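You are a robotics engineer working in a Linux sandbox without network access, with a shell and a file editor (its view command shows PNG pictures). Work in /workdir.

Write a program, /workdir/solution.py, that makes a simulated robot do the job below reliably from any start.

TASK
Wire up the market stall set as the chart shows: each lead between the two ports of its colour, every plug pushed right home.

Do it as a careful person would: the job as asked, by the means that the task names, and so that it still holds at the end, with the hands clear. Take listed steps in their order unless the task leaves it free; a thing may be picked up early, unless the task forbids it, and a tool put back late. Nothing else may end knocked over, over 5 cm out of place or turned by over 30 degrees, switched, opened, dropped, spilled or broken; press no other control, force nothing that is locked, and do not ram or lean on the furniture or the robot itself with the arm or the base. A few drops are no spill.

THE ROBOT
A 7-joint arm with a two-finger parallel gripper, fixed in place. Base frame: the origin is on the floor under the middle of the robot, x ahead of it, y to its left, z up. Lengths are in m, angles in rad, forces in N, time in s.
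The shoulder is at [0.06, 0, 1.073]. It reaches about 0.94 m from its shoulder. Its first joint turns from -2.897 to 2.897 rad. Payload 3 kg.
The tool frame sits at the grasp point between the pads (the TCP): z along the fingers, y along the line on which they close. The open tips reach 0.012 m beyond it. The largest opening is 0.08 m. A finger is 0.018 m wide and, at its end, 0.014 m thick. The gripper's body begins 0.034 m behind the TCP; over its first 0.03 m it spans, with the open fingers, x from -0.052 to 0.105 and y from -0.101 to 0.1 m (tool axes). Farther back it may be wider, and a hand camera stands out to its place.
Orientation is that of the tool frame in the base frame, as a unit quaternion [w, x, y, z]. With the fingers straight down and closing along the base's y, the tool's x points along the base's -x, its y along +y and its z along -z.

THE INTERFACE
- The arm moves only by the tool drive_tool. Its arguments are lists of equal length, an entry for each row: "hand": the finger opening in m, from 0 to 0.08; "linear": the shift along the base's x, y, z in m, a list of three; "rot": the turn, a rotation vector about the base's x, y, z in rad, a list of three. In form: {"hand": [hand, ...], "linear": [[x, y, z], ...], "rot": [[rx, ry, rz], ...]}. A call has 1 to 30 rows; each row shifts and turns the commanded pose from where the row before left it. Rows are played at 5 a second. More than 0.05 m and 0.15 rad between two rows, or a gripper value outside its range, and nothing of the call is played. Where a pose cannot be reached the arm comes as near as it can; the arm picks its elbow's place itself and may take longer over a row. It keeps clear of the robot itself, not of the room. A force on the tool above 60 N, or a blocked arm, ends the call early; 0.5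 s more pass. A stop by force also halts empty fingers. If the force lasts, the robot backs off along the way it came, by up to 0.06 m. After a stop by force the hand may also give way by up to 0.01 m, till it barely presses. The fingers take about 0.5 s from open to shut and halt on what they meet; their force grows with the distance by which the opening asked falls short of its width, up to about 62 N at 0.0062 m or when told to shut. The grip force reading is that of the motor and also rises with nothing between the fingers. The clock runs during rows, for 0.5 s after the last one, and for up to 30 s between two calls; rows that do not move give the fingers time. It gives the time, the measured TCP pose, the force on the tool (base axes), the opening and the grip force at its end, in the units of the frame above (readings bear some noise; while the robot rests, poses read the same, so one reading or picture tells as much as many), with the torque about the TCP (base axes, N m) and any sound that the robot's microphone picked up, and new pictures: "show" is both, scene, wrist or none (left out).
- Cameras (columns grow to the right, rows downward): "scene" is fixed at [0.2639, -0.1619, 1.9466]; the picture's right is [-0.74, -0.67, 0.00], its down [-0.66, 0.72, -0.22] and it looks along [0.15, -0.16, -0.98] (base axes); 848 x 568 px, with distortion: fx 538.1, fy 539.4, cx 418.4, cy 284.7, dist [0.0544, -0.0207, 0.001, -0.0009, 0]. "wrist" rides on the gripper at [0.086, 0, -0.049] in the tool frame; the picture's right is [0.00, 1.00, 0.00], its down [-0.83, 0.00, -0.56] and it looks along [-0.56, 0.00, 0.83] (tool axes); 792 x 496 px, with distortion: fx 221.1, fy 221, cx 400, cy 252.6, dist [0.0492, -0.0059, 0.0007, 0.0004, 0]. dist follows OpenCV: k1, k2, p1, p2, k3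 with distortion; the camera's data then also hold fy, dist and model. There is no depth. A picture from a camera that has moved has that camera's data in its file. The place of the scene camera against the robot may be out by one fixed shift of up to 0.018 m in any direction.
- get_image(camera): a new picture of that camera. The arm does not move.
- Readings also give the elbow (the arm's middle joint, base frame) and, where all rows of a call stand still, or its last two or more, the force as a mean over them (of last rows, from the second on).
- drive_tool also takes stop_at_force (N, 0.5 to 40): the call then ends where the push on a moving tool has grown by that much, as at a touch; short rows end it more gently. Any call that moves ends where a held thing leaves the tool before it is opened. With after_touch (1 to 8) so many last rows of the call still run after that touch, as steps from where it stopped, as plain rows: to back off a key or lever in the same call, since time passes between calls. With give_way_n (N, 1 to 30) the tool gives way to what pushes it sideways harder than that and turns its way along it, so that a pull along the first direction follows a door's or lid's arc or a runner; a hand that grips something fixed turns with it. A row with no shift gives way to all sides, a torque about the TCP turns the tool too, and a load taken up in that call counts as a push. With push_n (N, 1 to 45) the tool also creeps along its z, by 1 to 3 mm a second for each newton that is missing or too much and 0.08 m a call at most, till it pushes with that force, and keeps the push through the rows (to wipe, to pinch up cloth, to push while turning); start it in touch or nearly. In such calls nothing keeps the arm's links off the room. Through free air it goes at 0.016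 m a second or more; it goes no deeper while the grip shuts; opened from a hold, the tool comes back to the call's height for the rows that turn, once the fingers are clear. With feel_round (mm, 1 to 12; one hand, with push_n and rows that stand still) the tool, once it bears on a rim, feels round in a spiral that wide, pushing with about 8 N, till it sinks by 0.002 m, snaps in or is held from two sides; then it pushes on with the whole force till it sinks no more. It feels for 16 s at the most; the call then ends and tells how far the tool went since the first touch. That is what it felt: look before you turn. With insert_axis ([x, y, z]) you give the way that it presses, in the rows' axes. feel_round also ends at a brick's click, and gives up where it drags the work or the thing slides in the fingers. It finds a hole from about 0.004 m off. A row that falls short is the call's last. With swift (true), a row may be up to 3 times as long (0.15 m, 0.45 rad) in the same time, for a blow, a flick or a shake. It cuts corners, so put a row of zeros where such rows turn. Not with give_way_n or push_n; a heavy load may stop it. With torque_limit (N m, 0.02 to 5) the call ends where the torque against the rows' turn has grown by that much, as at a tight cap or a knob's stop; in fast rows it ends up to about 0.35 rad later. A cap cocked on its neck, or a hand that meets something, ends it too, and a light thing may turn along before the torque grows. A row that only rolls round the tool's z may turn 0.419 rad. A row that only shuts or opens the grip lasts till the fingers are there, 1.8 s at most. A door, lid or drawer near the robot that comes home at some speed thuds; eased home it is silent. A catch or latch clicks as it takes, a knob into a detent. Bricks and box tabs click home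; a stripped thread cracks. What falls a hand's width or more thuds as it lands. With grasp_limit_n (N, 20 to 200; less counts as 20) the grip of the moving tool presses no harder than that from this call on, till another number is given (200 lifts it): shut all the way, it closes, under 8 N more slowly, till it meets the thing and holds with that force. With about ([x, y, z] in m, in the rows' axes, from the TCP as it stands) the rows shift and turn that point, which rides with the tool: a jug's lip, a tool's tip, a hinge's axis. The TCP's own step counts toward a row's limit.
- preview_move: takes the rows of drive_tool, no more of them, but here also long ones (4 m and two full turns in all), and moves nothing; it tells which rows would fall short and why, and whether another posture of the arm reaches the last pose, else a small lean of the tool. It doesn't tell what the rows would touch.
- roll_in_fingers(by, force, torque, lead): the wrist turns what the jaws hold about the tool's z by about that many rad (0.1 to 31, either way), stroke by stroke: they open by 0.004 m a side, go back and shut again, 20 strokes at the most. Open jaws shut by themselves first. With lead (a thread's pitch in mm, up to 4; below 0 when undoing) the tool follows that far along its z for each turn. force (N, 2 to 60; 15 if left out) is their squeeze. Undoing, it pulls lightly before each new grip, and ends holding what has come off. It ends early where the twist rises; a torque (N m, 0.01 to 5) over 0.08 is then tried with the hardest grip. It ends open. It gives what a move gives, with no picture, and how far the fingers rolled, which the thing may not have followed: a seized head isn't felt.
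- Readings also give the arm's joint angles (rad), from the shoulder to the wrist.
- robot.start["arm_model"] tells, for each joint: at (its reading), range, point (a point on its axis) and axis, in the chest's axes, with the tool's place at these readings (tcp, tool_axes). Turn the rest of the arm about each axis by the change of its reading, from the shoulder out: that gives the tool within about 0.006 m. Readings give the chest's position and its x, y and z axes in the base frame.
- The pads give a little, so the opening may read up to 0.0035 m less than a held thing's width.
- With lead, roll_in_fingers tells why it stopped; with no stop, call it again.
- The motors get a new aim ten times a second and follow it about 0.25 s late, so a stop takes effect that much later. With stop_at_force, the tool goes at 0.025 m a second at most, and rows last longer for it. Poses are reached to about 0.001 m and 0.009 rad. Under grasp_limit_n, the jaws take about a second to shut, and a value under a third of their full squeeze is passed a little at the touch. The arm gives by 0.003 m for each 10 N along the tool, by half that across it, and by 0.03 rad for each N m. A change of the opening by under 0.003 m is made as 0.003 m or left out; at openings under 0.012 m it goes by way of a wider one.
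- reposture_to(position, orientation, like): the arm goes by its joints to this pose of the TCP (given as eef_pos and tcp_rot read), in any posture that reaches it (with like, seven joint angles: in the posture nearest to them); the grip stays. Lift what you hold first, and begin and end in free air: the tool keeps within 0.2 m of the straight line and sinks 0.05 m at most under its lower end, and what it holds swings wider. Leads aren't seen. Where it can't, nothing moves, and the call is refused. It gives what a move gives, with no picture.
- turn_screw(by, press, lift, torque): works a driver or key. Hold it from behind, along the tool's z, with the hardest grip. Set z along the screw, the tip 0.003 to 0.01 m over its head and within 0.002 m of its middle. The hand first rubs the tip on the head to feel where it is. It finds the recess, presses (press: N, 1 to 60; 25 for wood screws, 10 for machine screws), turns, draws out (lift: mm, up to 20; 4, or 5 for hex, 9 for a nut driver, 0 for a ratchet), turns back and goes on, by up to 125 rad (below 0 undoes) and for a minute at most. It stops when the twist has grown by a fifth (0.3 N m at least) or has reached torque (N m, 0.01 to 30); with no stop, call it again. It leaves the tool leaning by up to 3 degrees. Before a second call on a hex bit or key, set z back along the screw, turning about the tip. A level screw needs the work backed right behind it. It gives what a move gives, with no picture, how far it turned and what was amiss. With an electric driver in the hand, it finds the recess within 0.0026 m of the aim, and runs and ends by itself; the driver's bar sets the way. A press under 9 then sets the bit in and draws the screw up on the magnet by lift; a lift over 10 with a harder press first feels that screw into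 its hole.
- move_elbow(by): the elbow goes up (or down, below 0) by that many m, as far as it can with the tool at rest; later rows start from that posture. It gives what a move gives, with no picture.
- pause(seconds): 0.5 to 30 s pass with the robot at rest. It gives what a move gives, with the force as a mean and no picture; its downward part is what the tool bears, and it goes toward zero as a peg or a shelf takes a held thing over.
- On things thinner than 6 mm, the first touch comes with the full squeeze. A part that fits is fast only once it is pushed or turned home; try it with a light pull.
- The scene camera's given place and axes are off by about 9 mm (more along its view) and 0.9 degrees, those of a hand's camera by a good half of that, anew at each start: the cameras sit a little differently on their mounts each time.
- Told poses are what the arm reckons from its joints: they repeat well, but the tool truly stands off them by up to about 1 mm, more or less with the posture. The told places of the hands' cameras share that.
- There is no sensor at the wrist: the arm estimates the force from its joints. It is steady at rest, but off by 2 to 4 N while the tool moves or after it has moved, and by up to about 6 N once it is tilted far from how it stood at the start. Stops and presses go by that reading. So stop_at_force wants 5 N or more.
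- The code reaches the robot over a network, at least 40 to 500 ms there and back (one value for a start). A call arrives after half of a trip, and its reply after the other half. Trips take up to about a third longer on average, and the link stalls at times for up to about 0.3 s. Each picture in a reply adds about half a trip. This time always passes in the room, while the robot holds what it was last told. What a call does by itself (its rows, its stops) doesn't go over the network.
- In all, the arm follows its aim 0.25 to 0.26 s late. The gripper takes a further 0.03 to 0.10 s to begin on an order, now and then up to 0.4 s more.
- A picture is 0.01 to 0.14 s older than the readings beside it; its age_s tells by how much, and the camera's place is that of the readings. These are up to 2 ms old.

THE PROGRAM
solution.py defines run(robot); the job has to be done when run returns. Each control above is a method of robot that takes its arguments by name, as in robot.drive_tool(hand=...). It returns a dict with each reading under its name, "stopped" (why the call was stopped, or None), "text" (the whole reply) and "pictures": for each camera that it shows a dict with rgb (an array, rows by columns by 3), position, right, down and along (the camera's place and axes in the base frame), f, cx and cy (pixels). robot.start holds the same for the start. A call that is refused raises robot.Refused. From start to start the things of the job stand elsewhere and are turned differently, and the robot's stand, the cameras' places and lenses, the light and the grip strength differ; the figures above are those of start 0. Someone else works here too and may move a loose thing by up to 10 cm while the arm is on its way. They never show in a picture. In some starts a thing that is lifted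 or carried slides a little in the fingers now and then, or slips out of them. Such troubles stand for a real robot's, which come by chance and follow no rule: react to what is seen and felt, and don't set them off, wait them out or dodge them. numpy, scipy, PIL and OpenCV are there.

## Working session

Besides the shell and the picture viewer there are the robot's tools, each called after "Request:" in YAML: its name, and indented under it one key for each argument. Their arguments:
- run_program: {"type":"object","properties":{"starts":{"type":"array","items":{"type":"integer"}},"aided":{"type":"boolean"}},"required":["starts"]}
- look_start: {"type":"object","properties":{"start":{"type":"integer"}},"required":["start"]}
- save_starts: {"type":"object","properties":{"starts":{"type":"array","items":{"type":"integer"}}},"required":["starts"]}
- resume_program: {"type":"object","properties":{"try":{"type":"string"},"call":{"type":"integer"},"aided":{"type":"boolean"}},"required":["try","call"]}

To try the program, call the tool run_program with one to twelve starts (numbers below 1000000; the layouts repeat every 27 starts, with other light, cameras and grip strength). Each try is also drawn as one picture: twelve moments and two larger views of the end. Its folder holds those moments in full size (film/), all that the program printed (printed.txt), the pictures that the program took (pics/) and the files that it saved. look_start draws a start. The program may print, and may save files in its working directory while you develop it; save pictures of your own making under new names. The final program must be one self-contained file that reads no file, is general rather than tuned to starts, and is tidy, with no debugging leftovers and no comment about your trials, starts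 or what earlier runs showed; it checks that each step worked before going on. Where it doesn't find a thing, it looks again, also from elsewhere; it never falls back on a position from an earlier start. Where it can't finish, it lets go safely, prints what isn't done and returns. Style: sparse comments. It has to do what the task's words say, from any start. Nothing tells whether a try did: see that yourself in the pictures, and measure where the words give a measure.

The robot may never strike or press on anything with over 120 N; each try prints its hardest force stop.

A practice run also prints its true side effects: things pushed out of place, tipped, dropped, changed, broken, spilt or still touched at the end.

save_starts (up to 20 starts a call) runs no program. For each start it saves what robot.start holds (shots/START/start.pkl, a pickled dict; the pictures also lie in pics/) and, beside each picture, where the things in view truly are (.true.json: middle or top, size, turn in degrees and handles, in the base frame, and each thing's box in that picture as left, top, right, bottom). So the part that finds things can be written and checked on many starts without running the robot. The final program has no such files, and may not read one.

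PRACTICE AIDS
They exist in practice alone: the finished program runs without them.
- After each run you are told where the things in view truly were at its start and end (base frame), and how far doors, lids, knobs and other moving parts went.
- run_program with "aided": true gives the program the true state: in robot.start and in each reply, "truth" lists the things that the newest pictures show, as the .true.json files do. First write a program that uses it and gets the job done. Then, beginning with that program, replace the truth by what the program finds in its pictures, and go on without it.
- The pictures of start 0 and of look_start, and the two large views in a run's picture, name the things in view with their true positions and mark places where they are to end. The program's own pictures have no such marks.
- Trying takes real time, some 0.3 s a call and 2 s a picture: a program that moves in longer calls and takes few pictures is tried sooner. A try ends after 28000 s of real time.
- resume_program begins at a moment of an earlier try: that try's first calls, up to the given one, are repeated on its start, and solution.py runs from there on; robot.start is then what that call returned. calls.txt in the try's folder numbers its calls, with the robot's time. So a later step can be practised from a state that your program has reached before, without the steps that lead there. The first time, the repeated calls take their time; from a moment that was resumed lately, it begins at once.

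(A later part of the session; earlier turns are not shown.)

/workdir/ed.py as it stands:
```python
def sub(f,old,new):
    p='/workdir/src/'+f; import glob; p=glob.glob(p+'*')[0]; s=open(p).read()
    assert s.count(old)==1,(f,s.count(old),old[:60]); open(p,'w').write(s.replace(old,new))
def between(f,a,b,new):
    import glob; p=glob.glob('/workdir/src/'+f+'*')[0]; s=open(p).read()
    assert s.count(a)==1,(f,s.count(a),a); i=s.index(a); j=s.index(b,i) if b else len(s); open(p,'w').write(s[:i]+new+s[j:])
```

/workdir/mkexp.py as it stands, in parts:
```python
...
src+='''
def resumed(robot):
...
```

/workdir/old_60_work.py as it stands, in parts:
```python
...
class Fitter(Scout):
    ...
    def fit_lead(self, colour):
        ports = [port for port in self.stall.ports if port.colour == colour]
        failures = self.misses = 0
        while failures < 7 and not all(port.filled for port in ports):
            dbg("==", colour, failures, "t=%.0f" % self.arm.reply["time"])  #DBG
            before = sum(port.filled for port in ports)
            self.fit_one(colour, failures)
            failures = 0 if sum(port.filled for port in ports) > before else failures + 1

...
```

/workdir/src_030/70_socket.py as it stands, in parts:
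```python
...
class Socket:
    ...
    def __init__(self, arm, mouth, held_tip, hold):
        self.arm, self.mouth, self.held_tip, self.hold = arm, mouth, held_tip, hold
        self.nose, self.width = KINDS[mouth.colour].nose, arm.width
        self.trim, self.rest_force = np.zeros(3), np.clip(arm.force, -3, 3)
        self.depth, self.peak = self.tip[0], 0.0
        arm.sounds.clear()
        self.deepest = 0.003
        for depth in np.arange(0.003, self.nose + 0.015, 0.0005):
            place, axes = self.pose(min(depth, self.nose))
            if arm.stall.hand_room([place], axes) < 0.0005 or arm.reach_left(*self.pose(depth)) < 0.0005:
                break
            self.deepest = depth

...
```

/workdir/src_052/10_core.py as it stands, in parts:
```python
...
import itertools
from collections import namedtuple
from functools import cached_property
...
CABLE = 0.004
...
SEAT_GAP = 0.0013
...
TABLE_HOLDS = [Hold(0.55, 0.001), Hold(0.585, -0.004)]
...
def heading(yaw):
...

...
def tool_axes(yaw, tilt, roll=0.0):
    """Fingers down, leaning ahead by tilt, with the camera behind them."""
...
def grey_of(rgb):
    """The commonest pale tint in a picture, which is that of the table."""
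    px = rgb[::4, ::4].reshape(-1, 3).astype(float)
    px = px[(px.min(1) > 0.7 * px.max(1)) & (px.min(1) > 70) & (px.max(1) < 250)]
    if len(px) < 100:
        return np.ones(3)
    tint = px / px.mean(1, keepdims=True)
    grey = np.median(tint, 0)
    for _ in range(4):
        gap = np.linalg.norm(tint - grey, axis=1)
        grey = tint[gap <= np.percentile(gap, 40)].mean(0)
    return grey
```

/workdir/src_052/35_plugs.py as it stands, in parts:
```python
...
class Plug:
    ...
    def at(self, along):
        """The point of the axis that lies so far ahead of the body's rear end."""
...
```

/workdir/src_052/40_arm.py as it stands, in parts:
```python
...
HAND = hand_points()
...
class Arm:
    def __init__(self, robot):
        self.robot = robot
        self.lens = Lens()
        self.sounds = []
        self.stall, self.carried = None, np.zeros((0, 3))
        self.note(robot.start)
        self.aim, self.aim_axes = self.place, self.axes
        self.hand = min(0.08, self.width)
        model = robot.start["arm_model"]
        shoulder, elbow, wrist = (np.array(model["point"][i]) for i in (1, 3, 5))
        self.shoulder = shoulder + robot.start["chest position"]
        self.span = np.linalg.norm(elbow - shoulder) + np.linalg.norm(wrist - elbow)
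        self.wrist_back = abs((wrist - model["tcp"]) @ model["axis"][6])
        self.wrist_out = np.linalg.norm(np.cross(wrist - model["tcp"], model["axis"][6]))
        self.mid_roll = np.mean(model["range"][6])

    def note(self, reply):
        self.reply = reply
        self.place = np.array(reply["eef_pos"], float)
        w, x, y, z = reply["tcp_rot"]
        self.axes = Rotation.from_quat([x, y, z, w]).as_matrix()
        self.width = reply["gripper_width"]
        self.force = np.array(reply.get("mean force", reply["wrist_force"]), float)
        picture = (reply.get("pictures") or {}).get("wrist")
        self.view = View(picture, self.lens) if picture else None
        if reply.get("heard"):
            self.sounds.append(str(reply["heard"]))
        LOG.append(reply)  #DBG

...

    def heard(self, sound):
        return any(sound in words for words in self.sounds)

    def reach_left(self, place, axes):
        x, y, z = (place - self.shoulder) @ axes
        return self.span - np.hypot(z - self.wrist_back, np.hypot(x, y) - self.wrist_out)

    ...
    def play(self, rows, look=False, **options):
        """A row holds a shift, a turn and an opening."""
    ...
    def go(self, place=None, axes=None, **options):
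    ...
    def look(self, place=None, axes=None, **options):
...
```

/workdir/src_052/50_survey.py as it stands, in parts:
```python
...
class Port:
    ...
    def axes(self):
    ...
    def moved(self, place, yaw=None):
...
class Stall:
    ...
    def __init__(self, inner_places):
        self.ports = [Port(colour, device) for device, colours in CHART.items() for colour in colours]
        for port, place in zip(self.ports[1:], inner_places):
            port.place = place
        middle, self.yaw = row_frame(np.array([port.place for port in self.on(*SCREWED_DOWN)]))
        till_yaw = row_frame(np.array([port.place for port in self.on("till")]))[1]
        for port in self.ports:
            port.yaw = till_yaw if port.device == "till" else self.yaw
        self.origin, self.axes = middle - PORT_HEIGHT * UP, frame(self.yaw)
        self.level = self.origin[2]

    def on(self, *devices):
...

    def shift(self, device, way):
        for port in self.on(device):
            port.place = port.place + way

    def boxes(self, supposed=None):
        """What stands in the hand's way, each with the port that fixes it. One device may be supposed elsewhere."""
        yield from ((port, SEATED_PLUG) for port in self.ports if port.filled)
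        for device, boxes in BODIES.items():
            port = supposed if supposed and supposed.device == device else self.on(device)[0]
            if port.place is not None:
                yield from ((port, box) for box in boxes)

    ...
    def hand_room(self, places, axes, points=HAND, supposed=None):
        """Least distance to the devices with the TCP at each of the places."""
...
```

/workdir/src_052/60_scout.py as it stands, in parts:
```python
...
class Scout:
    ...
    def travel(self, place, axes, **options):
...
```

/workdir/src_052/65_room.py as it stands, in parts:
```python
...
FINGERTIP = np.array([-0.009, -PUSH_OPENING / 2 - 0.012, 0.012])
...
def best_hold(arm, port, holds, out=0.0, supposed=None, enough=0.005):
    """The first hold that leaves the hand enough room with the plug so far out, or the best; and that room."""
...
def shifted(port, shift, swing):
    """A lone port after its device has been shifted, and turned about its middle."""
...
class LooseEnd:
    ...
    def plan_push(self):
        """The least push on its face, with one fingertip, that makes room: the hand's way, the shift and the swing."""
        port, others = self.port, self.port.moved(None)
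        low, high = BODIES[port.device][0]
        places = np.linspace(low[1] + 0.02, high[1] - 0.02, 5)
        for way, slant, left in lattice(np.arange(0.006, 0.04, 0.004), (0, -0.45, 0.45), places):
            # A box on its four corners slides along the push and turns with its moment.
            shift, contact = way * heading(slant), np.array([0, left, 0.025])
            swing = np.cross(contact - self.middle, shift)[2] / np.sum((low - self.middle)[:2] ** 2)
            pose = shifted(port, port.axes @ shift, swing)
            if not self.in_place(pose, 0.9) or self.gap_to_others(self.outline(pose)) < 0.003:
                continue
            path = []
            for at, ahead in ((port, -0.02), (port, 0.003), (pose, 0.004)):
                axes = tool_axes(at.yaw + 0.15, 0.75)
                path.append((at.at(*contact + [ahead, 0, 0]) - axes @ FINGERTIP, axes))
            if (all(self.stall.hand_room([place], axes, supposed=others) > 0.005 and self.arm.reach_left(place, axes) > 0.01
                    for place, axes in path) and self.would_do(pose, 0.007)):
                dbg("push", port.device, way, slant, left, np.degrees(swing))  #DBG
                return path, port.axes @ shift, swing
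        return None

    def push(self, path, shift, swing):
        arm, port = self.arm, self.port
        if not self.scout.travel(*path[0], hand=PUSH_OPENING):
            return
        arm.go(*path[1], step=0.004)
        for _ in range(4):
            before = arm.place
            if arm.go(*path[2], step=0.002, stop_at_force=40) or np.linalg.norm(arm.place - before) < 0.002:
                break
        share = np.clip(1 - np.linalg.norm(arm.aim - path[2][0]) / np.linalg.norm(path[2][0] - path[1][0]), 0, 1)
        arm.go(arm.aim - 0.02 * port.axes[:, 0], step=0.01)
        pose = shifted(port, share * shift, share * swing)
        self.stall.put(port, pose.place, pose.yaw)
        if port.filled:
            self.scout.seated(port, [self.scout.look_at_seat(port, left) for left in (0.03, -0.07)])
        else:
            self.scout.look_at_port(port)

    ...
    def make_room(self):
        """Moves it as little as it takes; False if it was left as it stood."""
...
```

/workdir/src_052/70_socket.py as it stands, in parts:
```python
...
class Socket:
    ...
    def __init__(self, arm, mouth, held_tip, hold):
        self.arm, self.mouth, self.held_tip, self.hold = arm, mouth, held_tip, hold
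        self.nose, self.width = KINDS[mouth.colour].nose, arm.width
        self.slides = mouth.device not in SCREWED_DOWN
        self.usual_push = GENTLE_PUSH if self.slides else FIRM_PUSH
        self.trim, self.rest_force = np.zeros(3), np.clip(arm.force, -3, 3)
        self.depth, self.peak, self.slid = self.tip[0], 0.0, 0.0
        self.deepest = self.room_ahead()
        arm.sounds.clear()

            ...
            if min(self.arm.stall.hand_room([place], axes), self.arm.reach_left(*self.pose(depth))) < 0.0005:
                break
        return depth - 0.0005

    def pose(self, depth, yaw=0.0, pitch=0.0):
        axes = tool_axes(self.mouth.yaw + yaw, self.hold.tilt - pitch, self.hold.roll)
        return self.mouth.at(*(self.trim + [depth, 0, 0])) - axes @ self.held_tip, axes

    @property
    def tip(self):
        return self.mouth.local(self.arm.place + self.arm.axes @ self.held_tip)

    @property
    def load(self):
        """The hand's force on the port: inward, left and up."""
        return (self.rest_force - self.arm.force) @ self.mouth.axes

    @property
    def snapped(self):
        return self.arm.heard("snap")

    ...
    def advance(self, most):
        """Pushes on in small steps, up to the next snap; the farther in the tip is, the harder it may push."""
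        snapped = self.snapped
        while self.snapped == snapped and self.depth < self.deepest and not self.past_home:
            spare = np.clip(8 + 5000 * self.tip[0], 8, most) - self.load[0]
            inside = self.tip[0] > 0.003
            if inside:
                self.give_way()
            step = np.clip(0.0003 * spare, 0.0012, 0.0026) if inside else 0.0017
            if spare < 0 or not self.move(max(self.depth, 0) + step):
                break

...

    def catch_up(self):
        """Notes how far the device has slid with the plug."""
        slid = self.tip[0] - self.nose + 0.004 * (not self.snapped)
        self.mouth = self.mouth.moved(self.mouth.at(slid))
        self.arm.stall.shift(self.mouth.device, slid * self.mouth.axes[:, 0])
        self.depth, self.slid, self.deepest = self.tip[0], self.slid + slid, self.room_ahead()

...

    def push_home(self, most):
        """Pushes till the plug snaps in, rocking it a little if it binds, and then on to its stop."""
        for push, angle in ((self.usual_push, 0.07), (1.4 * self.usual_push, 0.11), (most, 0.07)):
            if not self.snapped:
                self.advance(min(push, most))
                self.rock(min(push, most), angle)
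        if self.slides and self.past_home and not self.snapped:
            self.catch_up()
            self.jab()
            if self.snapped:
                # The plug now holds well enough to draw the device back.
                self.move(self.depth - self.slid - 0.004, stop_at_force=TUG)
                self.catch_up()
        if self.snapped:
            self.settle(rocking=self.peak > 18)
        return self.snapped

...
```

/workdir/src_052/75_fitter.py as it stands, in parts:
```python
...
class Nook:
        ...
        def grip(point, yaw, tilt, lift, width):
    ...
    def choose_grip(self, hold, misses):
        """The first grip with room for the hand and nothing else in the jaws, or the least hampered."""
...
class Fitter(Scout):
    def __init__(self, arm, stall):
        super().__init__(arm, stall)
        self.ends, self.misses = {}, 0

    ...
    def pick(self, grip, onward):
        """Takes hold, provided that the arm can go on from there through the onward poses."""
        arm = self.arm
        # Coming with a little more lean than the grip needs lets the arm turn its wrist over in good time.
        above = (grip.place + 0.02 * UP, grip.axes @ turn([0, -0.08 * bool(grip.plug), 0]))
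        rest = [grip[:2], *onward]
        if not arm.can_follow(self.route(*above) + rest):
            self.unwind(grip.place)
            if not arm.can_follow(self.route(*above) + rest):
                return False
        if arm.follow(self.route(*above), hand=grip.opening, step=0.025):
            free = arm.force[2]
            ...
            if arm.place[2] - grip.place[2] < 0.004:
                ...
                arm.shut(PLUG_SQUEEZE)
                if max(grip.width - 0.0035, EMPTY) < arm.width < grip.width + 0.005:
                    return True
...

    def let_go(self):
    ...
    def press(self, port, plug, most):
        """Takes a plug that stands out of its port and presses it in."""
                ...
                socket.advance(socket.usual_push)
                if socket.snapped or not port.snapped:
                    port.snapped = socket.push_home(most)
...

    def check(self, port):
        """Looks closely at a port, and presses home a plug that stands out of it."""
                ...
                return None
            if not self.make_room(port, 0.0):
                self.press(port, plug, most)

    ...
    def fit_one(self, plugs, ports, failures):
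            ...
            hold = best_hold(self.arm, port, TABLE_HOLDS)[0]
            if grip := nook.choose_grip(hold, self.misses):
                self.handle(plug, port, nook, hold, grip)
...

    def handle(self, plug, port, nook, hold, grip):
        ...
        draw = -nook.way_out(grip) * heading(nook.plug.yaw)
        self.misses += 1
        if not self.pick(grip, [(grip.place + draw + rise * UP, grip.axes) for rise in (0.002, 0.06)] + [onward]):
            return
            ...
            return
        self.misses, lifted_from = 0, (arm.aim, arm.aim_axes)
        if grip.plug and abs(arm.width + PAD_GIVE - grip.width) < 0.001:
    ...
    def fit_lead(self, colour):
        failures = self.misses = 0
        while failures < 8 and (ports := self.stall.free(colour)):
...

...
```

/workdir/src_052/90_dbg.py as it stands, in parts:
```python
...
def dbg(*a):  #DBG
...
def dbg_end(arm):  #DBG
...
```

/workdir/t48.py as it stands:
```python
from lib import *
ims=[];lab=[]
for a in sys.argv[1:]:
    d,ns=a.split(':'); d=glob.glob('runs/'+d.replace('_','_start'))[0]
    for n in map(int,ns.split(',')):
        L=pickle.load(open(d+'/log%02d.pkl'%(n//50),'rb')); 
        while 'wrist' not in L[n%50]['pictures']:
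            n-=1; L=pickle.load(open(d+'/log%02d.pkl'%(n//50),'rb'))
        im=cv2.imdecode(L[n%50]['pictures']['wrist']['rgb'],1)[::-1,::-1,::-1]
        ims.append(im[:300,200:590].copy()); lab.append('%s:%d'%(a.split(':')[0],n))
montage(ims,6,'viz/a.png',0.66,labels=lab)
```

```bash
cd /workdir && awk '/#107 /,/#112 /' runs/052_start2025/dbg.txt | cut -c1-150; awk '/#122 /,/#134 /' runs/052_start2025/dbg.txt | grep -v "plugs" | cut -c1-120; echo; awk '/#41 /,/#44 /' runs/052_start2028/dbg.txt | cut -c1-150; echo;  awk '/#236 /,/#250 /' runs/052_start2035/dbg.txt | cut -c1-120; python t48.py 052_2025:106,107,129,136 052_2028:40 052_2035:241
```

```text
   #107 t=378.2 [ 0.3489 -0.4085  0.8223] err [0.5 0.  0.4] F [ 1.72 -1.92 -0.91] w 0.04 0.1 P  
  plug [ -49.1 -173.1   -0.2] [44.1 -1.   3. ] 0.99
  grips Dkkk4 Dkkk4 trace 20
   preview every row is in reach
   #108 t=381.1 [ 0.3776 -0.4299  0.7809] err [-0.2 -0.6  0.1] F [ 0.8 -0.8 -1.2] w 0.0368 0.1   
   #109 t=382.8 [ 0.3782 -0.4293  0.7609] err [ 0.2 -0.6  0.2] F [ 1.6 -0.6 -0.3] w 0.0368 0.0   
   #110 t=384.6 [ 0.3779 -0.4284  0.7608] err [-0.1  0.3  0.1] F [ 1.96 -0.73  0.65] w 0.028 28.3   
   #111 t=385.9 [ 0.3779 -0.4285  0.7608] err [-0.1  0.2  0.1] F [ 1.96 -0.73  0.64] w 0.0372 0.0   
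   #112 t=387.1 [ 0.3712 -0.421   0.8075] err [ 0.6  0.3 -0.2] F [-0.2 -1.5 -2.4] w 0.0372 0.1   
   #122 t=418.4 [ 0.2703 -0.4337  0.7772] err [ 0.4 -0.4 -0.1] F [-0.4 -1.1 -0.5] w 0.0128 0.1   
   #123 t=419.9 [ 0.2703 -0.4339  0.7599] err [ 0.8 -1.   2.6] F [ 2.7 -1.4  6.8] w 0.0128 0.2   
   #124 t=420.7 [ 0.2704 -0.4342  0.7611] err [ 0.1 -0.3  0.7] F [ 0.3 -1.5  1.2] w 0.0128 0.1   
   #125 t=422.5 [ 0.2704 -0.4337  0.7607] err [0.1 0.2 0.3] F [-0.24 -1.07  0.65] w 0.0 9.1   
   #126 t=423.8 [ 0.2704 -0.4337  0.7608] err [0.1 0.2 0.4] F [-0.43 -0.74  0.1 ] w 0.0128 0.2   
   #127 t=425.0 [ 0.2692 -0.4339  0.8104] err [-0.1  0.1  0. ] F [ 0.2 -1.7 -1.5] w 0.0128 0.1   
== yellow 3 t=425
   #128 t=432.0 [ 0.384  -0.3797  0.8594] err [ 0.3 -0.3 -0. ] F [ 0.25 -1.61 -1.96] w 0.08 0.0 P  
  port 5
   #129 t=437.0 [ 0.3903 -0.3468  0.8217] err [ 0.3  0.  -0.2] F [-1.09 -2.03 -0.11] w 0.04 0.0 P  
  plug [ -98.4 -101.8    0.2] [40.2  2.4  0.7] 0.98
  grips D4 Dkkk4 trace 20
   preview every row is in reach
   #130 t=439.9 [ 0.3999 -0.3453  0.7844] err [-0.5 -0.1  0. ] F [-0.8 -0.3  0.1] w 0.0368 0.2   
   #131 t=441.5 [ 0.4011 -0.345   0.7641] err [ 0.2  0.1 -0.3] F [ 0.   0.8 -0.5] w 0.0368 0.0   
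   #132 t=443.4 [ 0.4008 -0.3451  0.7642] err [-0.1 -0.  -0.2] F [-0.67  1.2  -0.43] w 0.028 28.9   
   #133 t=444.8 [ 0.4008 -0.3451  0.7642] err [-0.1 -0.  -0.2] F [-0.66  1.19 -0.45] w 0.0372 0.1   
   #134 t=446.1 [ 0.3939 -0.3376  0.8112] err [-0.1 -0.4 -0.3] F [-0.2 -0.8 -1.1] w 0.0372 0.0   

   #41 t=160.2 [0.521  0.2518 0.7722] err [0.6 0.4 0.2] F [-0.4  0.8  0.6] w 0.037 0.1   
   #42 t=161.7 [0.5205 0.2505 0.752 ] err [ 0.7 -0.5  0.1] F [-0.8 -0.2  0.1] w 0.037 0.1   
   #43 t=163.5 [0.5202 0.2509 0.7519] err [ 0.4 -0.1  0. ] F [-1.04 -0.39  0.02] w 0.0283 27.7   
   #44 t=164.9 [0.5202 0.2509 0.7519] err [ 0.4 -0.1  0. ] F [-1.06 -0.4   0.01] w 0.0374 0.0   

   #236 t=701.0 [ 0.4045 -0.1272  0.8526] err [-0.3  0.2  0.1] F [ 0.42 -2.07  0.22] w 0.0796 0.0 P  
  plugs r[-203. -127.] 67 m1.00
  port 8
push battery 0.022 0.0 0.016999999999999998 -4.611611521784673
   #237 t=714.7 [ 0.5085 -0.3154  0.8046] err [ 0.3  0.  -0.2] F [-1.2  0.   1. ] w 0.0296 0.0   
   #238 t=716.9 [ 0.5276 -0.3163  0.8048] err [-3.6 -0.1 -0. ] F [-11.1   1.9   2.1] w 0.0292 0.1   
   #239 t=721.2 [ 0.5507 -0.3086  0.8051] err [-10.9  -0.4   0.3] F [-26.7   7.2   3.5] w 0.0288 0.1   
   #240 t=723.2 [ 0.5418 -0.3079  0.8046] err [ 0.2 -0.4 -0.2] F [-0.7  0.9  0.7] w 0.0296 0.0   
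   #241 t=727.8 [ 0.5352 -0.3173  0.8768] err [ 0.1 -0.5 -0.4] F [ 0.4  -1.21 -2.63] w 0.0596 0.1 P  
   #242 t=733.9 [ 0.5236 -0.4161  0.8769] err [-0.1  0.  -0.3] F [-0.09  0.6  -0.59] w 0.0596 0.0 P  
  seat red -0.1 m0.86 1.00 [ 0.1 -0.   0.6]
push battery 0.006 0.0 -0.043 -0.0
   #243 t=740.2 [ 0.5235 -0.365   0.8054] err [0.2 0.1 0.6] F [-2.3 -0.5  1.7] w 0.0298 0.1   
   #244 t=742.4 [ 0.5435 -0.3678  0.8048] err [-2.7 -0.1 -0. ] F [-12.    3.5   0.2] w 0.0294 0.0   
   #245 t=744.2 [ 0.5438 -0.368   0.8047] err [-9.3  0.5 -0.1] F [-23.3   9.2   2.2] w 0.0288 0.0   
   #246 t=746.0 [ 0.5337 -0.3662  0.8045] err [ 0.5  0.  -0.3] F [-1.5 -1.6 -1.1] w 0.0298 0.1   
   #247 t=751.2 [ 0.5331 -0.318   0.8775] err [-0.3 -0.6  0.3] F [ 0.23  0.01 -1.35] w 0.0598 0.0 P  
   #248 t=757.2 [ 0.5219 -0.4168  0.8769] err [-0.1 -0.1 -0.3] F [ 0.05  0.13 -0.24] w 0.0598 0.0 P  
  seat red -0.1 m0.88 1.00 [0.1 0.1 0.2]
push battery 0.006 0.0 -0.043 -0.0
   #249 t=763.4 [ 0.5237 -0.3654  0.8045] err [ 0.   0.1 -0.3] F [-1.2  0.2  1. ] w 0.0298 0.0   
   #250 t=765.6 [ 0.5434 -0.3685  0.8049] err [-3.2 -0.5  0.1] F [-10.3   2.8   0.6] w 0.0296 0.1   
```

View /workdir/viz/a.png

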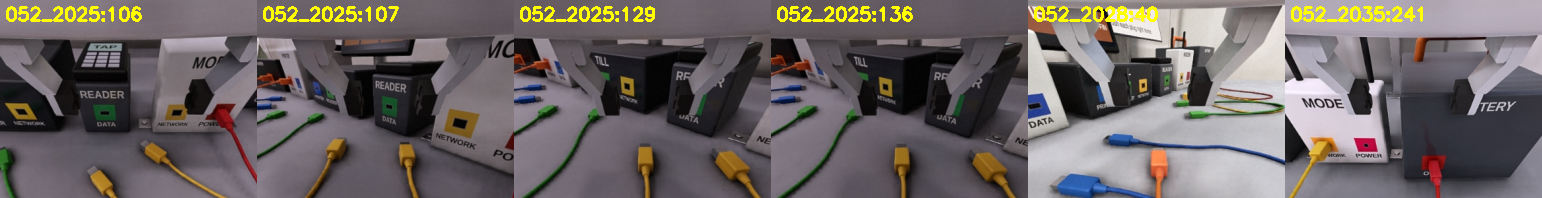

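```bash
cd /workdir && python - <<'E'
from ed import *
sub('75','''< arm.width < grip.width + 0.005:''','''< arm.width < max(grip.width + 0.005, grip.opening - 0.006):''')
sub('10','from collections import namedtuple','from collections import Counter, namedtuple')
sub('75','self.ends, self.misses = {}, 0','self.ends, self.misses = {}, Counter()')
sub('75','nook.choose_grip(hold, self.misses)','nook.choose_grip(hold, self.misses[port])')
sub('75','        self.misses += 1\n','        self.misses[port] += 1\n')
sub('75','self.misses, lifted_from = 0,','self.misses[port], lifted_from = 0,')
sub('75','failures = self.misses = 0','failures = 0')
sub('65','(pose, 0.004)):','(pose, 0.001)):')
between('65','''        for _ in range(4):
            before = arm.place''','''        pose = shifted(port, share * shift''','''        goal, axes = path[2]
        for _ in range(4):
            give = arm.aim - arm.place
            arm.go(goal + give * 0.011 / max(np.linalg.norm(give), 0.011), axes, step=0.002, stop_at_force=35)
            if (goal - arm.place) @ shift < 0.002 * np.linalg.norm(shift):
                break
        share = np.clip(1 - (goal - arm.place) @ shift / (shift @ shift), 0, 2)
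        arm.go(arm.place - 0.015 * port.axes[:, 0], step=0.01)
''')
between('40','''    def heard(self, sound):''','''    def reach_left''','')
sub('40','''        if reply.get("heard"):
            self.sounds.append(str(reply["heard"]))
''','''        self.sounds += str(reply.get("heard") or "")
''')
sub('40','self.sounds = []','self.sounds = ""')
sub('70','arm.sounds.clear()','arm.sounds = ""')
sub('70','''        return self.arm.heard("snap")''','''        return self.arm.sounds.rfind("snap") > self.arm.sounds.rfind("pop")''')
E
grep -n "heard\|sounds" src/* | grep -v DBG; grep "#143 \|#139 " runs/052_start2033/dbg.txt | cut -c1-30; sed -n 140,152p runs/052_start2033/calls.txt | tr '\n' ';'; ls runs | grep 1020; head -3 runs/045*/calls.txt;  wc -l runs/045*/calls.txt
```

```text
src/40_arm.py:35:        self.sounds = ""
src/40_arm.py:57:        self.sounds += str(reply.get("heard") or "")
src/70_socket.py:14:        arm.sounds = ""
src/70_socket.py:39:        return self.arm.sounds.rfind("snap") > self.arm.sounds.rfind("pop")
   #139 t=447.7 [ 0.6957 -0.29
   #143 t=450.9 [ 0.6996 -0.29
140 442.6 s drive_tool;141 443.5 s drive_tool;142 444.5 s drive_tool;143 445.3 s drive_tool;144 446.1 s drive_tool;145 446.9 s drive_tool;146 447.7 s drive_tool;147 448.6 s drive_tool;148 449.4 s drive_tool;149 450.1 s drive_tool;150 450.9 s drive_tool;151 451.7 s drive_tool;152 452.5 s drive_tool;041_start1020
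042_start1020
043_start1020
045_start1020
047_start1020
1 1.9 s drive_tool
2 5.4 s drive_tool
3 8.4 s drive_tool
109 runs/045_start1020/calls.txt
```

```bash
cd /workdir && cat > exp11.py <<'E'
def run(robot):
    arm,stall=resumed(robot); arm.stall=None
    inward=arm.axes@tool_axes(0,0.55)[0]; up=arm.axes@tool_axes(0,0.55)[2]
    def rep(s):
        r=arm.reply; T=r.get('truth') or []
        if isinstance(T,dict): T=[x for v in T.values() for x in v]
        dev=[x for x in T if 'battery' in x['name']]; pl=[x for x in T if x['name']=='red plug' and x['centre'][1]<-0.25]
        print(s,arm.width,arm.force,dev and dev[0]['centre'],pl and (pl[0]['centre'],pl[0]['tilt']),dev and pl and '%.1f'%(((np.array(dev[0]['centre'])-pl[0]['centre'])@heading(np.radians(dev[0]['yaw']+90))-0.114)*1e3),r.get('heard',''),r['stopped'],r['time'])
    try:
        arm.go(arm.place); arm.go(hand=0.02,rest=2)
        arm.go(arm.aim-0.019*inward-0.0045*up,step=0.008); arm.go(hand=0.008,look=True); rep("closed")
        arm.go(arm.aim-0.026*inward,step=0.008); rep("back")
        for F in (0.05,0.06,0.07,0.08,0.09):
            arm.play(np.round([[*(w*inward),0,0,0,arm.hand] for w in (F,-F,0,0)],4),swift=True); rep(F)
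            if "snap" in arm.sounds or arm.reply["stopped"]: break
        arm.look()
    finally: dbg_end(arm)
E
python mkexp.py runs/052_start2033 exp11.py
```

```text
(no output)
```

Request:
resume_program:
  try: "052_start2033"
  call: 151
  aided: true

```text
start 2033: the program ran to its end; ended at 461 s after 7 calls; force stops 0; side effects: stall red lead is still touched; picture: runs/053_start2033/film.png
truly, at the start (base frame, m): orange lead middle [0.405, 0.346, 0.738]; orange plug middle [0.514, 0.412, 0.744], turned -79.0 degrees; orange plug middle [0.532, 0.328, 0.744], turned -79.0 degrees; blue lead middle [0.507, 0.326, 0.742]; blue plug middle [0.636, 0.36, 0.741], turned -112.0 degrees; blue plug middle [0.603, 0.28, 0.741], turned -112.0 degrees; green lead middle [0.445, 0.108, 0.739]; green plug middle [0.555, 0.169, 0.741], turned -81.0 degrees; green plug middle [0.569, 0.084, 0.741], turned -81.0 degrees; yellow lead middle [0.413, -0.041, 0.739]; yellow plug middle [0.523, 0.032, 0.744], turned -71.0 degrees; yellow plug middle [0.534, -0.052, 0.744], turned -73.0 degrees; red lead middle [0.458, -0.167, 0.739]; red plug middle [0.585, -0.181, 0.742], turned -119.0 degrees; red plug middle [0.544, -0.258, 0.742], turned -117.0 degrees
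truly, at the end (base frame, m): orange lead middle [0.618, 0.476, 0.754]; orange plug middle [0.742, 0.526, 0.776], turned -102.0 degrees; orange plug middle [0.723, 0.387, 0.776], turned -96.0 degrees; blue lead middle [0.511, 0.358, 0.742]; blue plug middle [0.638, 0.38, 0.741], turned -125.0 degrees; blue plug middle [0.604, 0.28, 0.741], turned -126.0 degrees; green lead middle [0.445, 0.108, 0.739]; green plug middle [0.555, 0.169, 0.741], turned -81.0 degrees; green plug middle [0.569, 0.084, 0.741], turned -81.0 degrees; yellow lead middle [0.413, -0.041, 0.739]; yellow plug middle [0.523, 0.032, 0.744], turned -71.0 degrees; yellow plug middle [0.534, -0.052, 0.744], turned -73.0 degrees; red lead middle [0.58, -0.244, 0.754]; red plug middle [0.662, -0.19, 0.776], turned -96.0 degrees; red plug middle [0.724, -0.292, 0.776], turned -97.0 degrees; battery pack middle [0.829, -0.353, 0.82], turned -101.0 degrees
closed 0.0082 [ 0.33  2.08 -1.27] [0.826, -0.353, 0.82] ([0.716, -0.292, 0.774], 96) 4.9  None 456.9
back 0.0082 [ 1.7  1.1 -0.3] [0.826, -0.353, 0.82] ([0.716, -0.292, 0.774], 96) 4.9  None 458.4
0.05 0.0082 [ 0.35  1.71 -0.35] [0.829, -0.353, 0.82] ([0.724, -0.293, 0.776], 92) 0.5 snap None 459.8
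```

```bash
cd /workdir && python - <<'E'
from ed import *
between('70','    def catch_up(self):','    def push_home(','')
between('70','''        if self.slides and self.past_home and not self.snapped:''','''        if self.snapped:
            self.settle''','''        if self.slides and self.past_home and not self.snapped:
            self.arm.stall.slippery.add(self.mouth.device)
''')
sub('70','self.depth, self.peak, self.slid = self.tip[0], 0.0, 0.0','self.depth, self.peak = self.tip[0], 0.0')
between('50','    def shift(self, device, way):','    def boxes(','')
sub('50','        self.level = self.origin[2]\n','        self.level, self.slippery = self.origin[2], set()\n')
sub('75','''    def check(self, port):''','''    def tap(self, port, plug):
        """A device that slides off under a steady push is too slow to get away from a light tap on the plug's back."""
        arm, inward = self.arm, port.axes[:, 0]
        hold = best_hold(arm, port, TABLE_HOLDS)[0]
        axes = tool_axes(port.yaw, hold.tilt, hold.roll)
        place = plug.at(0) - axes @ (FINGERTIP * [1, 0, 1])
        place[2] = max(place[2], self.stall.level + 0.003 - (HAND @ axes[2]).min())
        port.filled, arm.sounds = False, ""
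        if (self.travel(place - 0.008 * inward - 0.03 * axes[:, 2], axes, hand=0.022, look=True)
                and arm.go(place - 0.005 * inward, step=0.005, stop_at_force=10)):
            arm.go(hand=2 * CABLE, rest=2)
            arm.go(place - 0.03 * inward, step=0.008)
            for way in (0.05, 0.057, 0.066):
                room = self.stall.hand_room([arm.aim + 0.85 * way * inward], axes, supposed=port.moved(None))
                rows = np.round([[*(share * way * inward), 0, 0, 0, arm.hand] for share in (1, -1, 0)], 4)
                if room > 0 and not arm.snapped: dbg("  TAP")  #DBG
                if room < 0 or arm.snapped or not arm.play(rows, swift=True):
                    break
            port.snapped = arm.snapped
        self.let_go()
        port.filled = True

    def check(self, port):''')
sub('75','''            if not self.make_room(port, 0.0):
                self.press(port, plug, most)''','''            if port.device in self.stall.slippery and not port.snapped and gap > SEAT_GAP:
                self.tap(port, plug)
            elif not self.make_room(port, 0.0):
                self.press(port, plug, most)''')
between('70','''    @property
    def snapped(self):''','''    @property
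    def past_home''','')
s=open('src/70_socket.py').read().replace('self.snapped','self.arm.snapped'); open('src/70_socket.py','w').write(s)
sub('75','socket.snapped','arm.snapped')
sub('40','''    def reach_left''','''    @property
    def snapped(self):
        return self.sounds.rfind("snap") > self.sounds.rfind("pop")

    def reach_left''')
E
sh build.sh; python lint.py | grep -v "unused local"; python sum.py 041_start1020 | cut -c1-260 | grep -n ">[345]" | head -4; grep "== yellow" runs/041_start1020/dbg.txt | head -3
```

```text
2016 solution.py
undefined set()
unused set()
unread attrs {'score', 'grown', 'off'}
long lines 0
1:#18 y0.>5 (-107,-36|15,2)  nosight nosight L h(2.2 m0.7) 1.1:0 2.3:1 3.6:3 5.8:3 6.1:12 6.7:14 9.0:17 11.2:19 13.8:19 21.8:5 21.5:-2 21.6:-3 21.6:-4 Sy6.2 7.9:6 10.4:6 13.5:7 16.0:8 15.9:6 Sy6.9 7.6:2 9.6:3 12.8:1 15.3:3 17.4:3 Sy5.9 8.6:6 10.3:6 12.5:7 15.4:9
6:#166 g0.>4 (-40,150|41,2)  nosight nosight L h(2.9 m0.9) 1.6:1 2.5:2 3.4:5 5.1:7 7.6:7 10.7:7 12.9:7 12.8:-3 12.1:-1 12.1:1 Sg5.4 3.7:6 6.3:7 9.6:7 12.5:3 Sg4.9 4.2:5 6.5:7 9.4:6 13.0:6 Sg4.9 4.2:6 6.5:5 9.3:6 12.2:5 Sg4.9
8:#248 b0.>3 (-58,216|42,2)  -0.2:7 0.6:9 -0.3:8 0.6:10 -0.3:6 0.2:8 -0.3:5 0.4:7 -0.2:5 0.3:8 FAIL SHIFTb [-92. 141.] L L
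9:#282 b1.>3 (-71,139|-10,1)  nosight h(2.9 m0.6) FAIL SHIFTb [-92. 114.] L L
== yellow 0 t=50
== yellow 0 t=158
```

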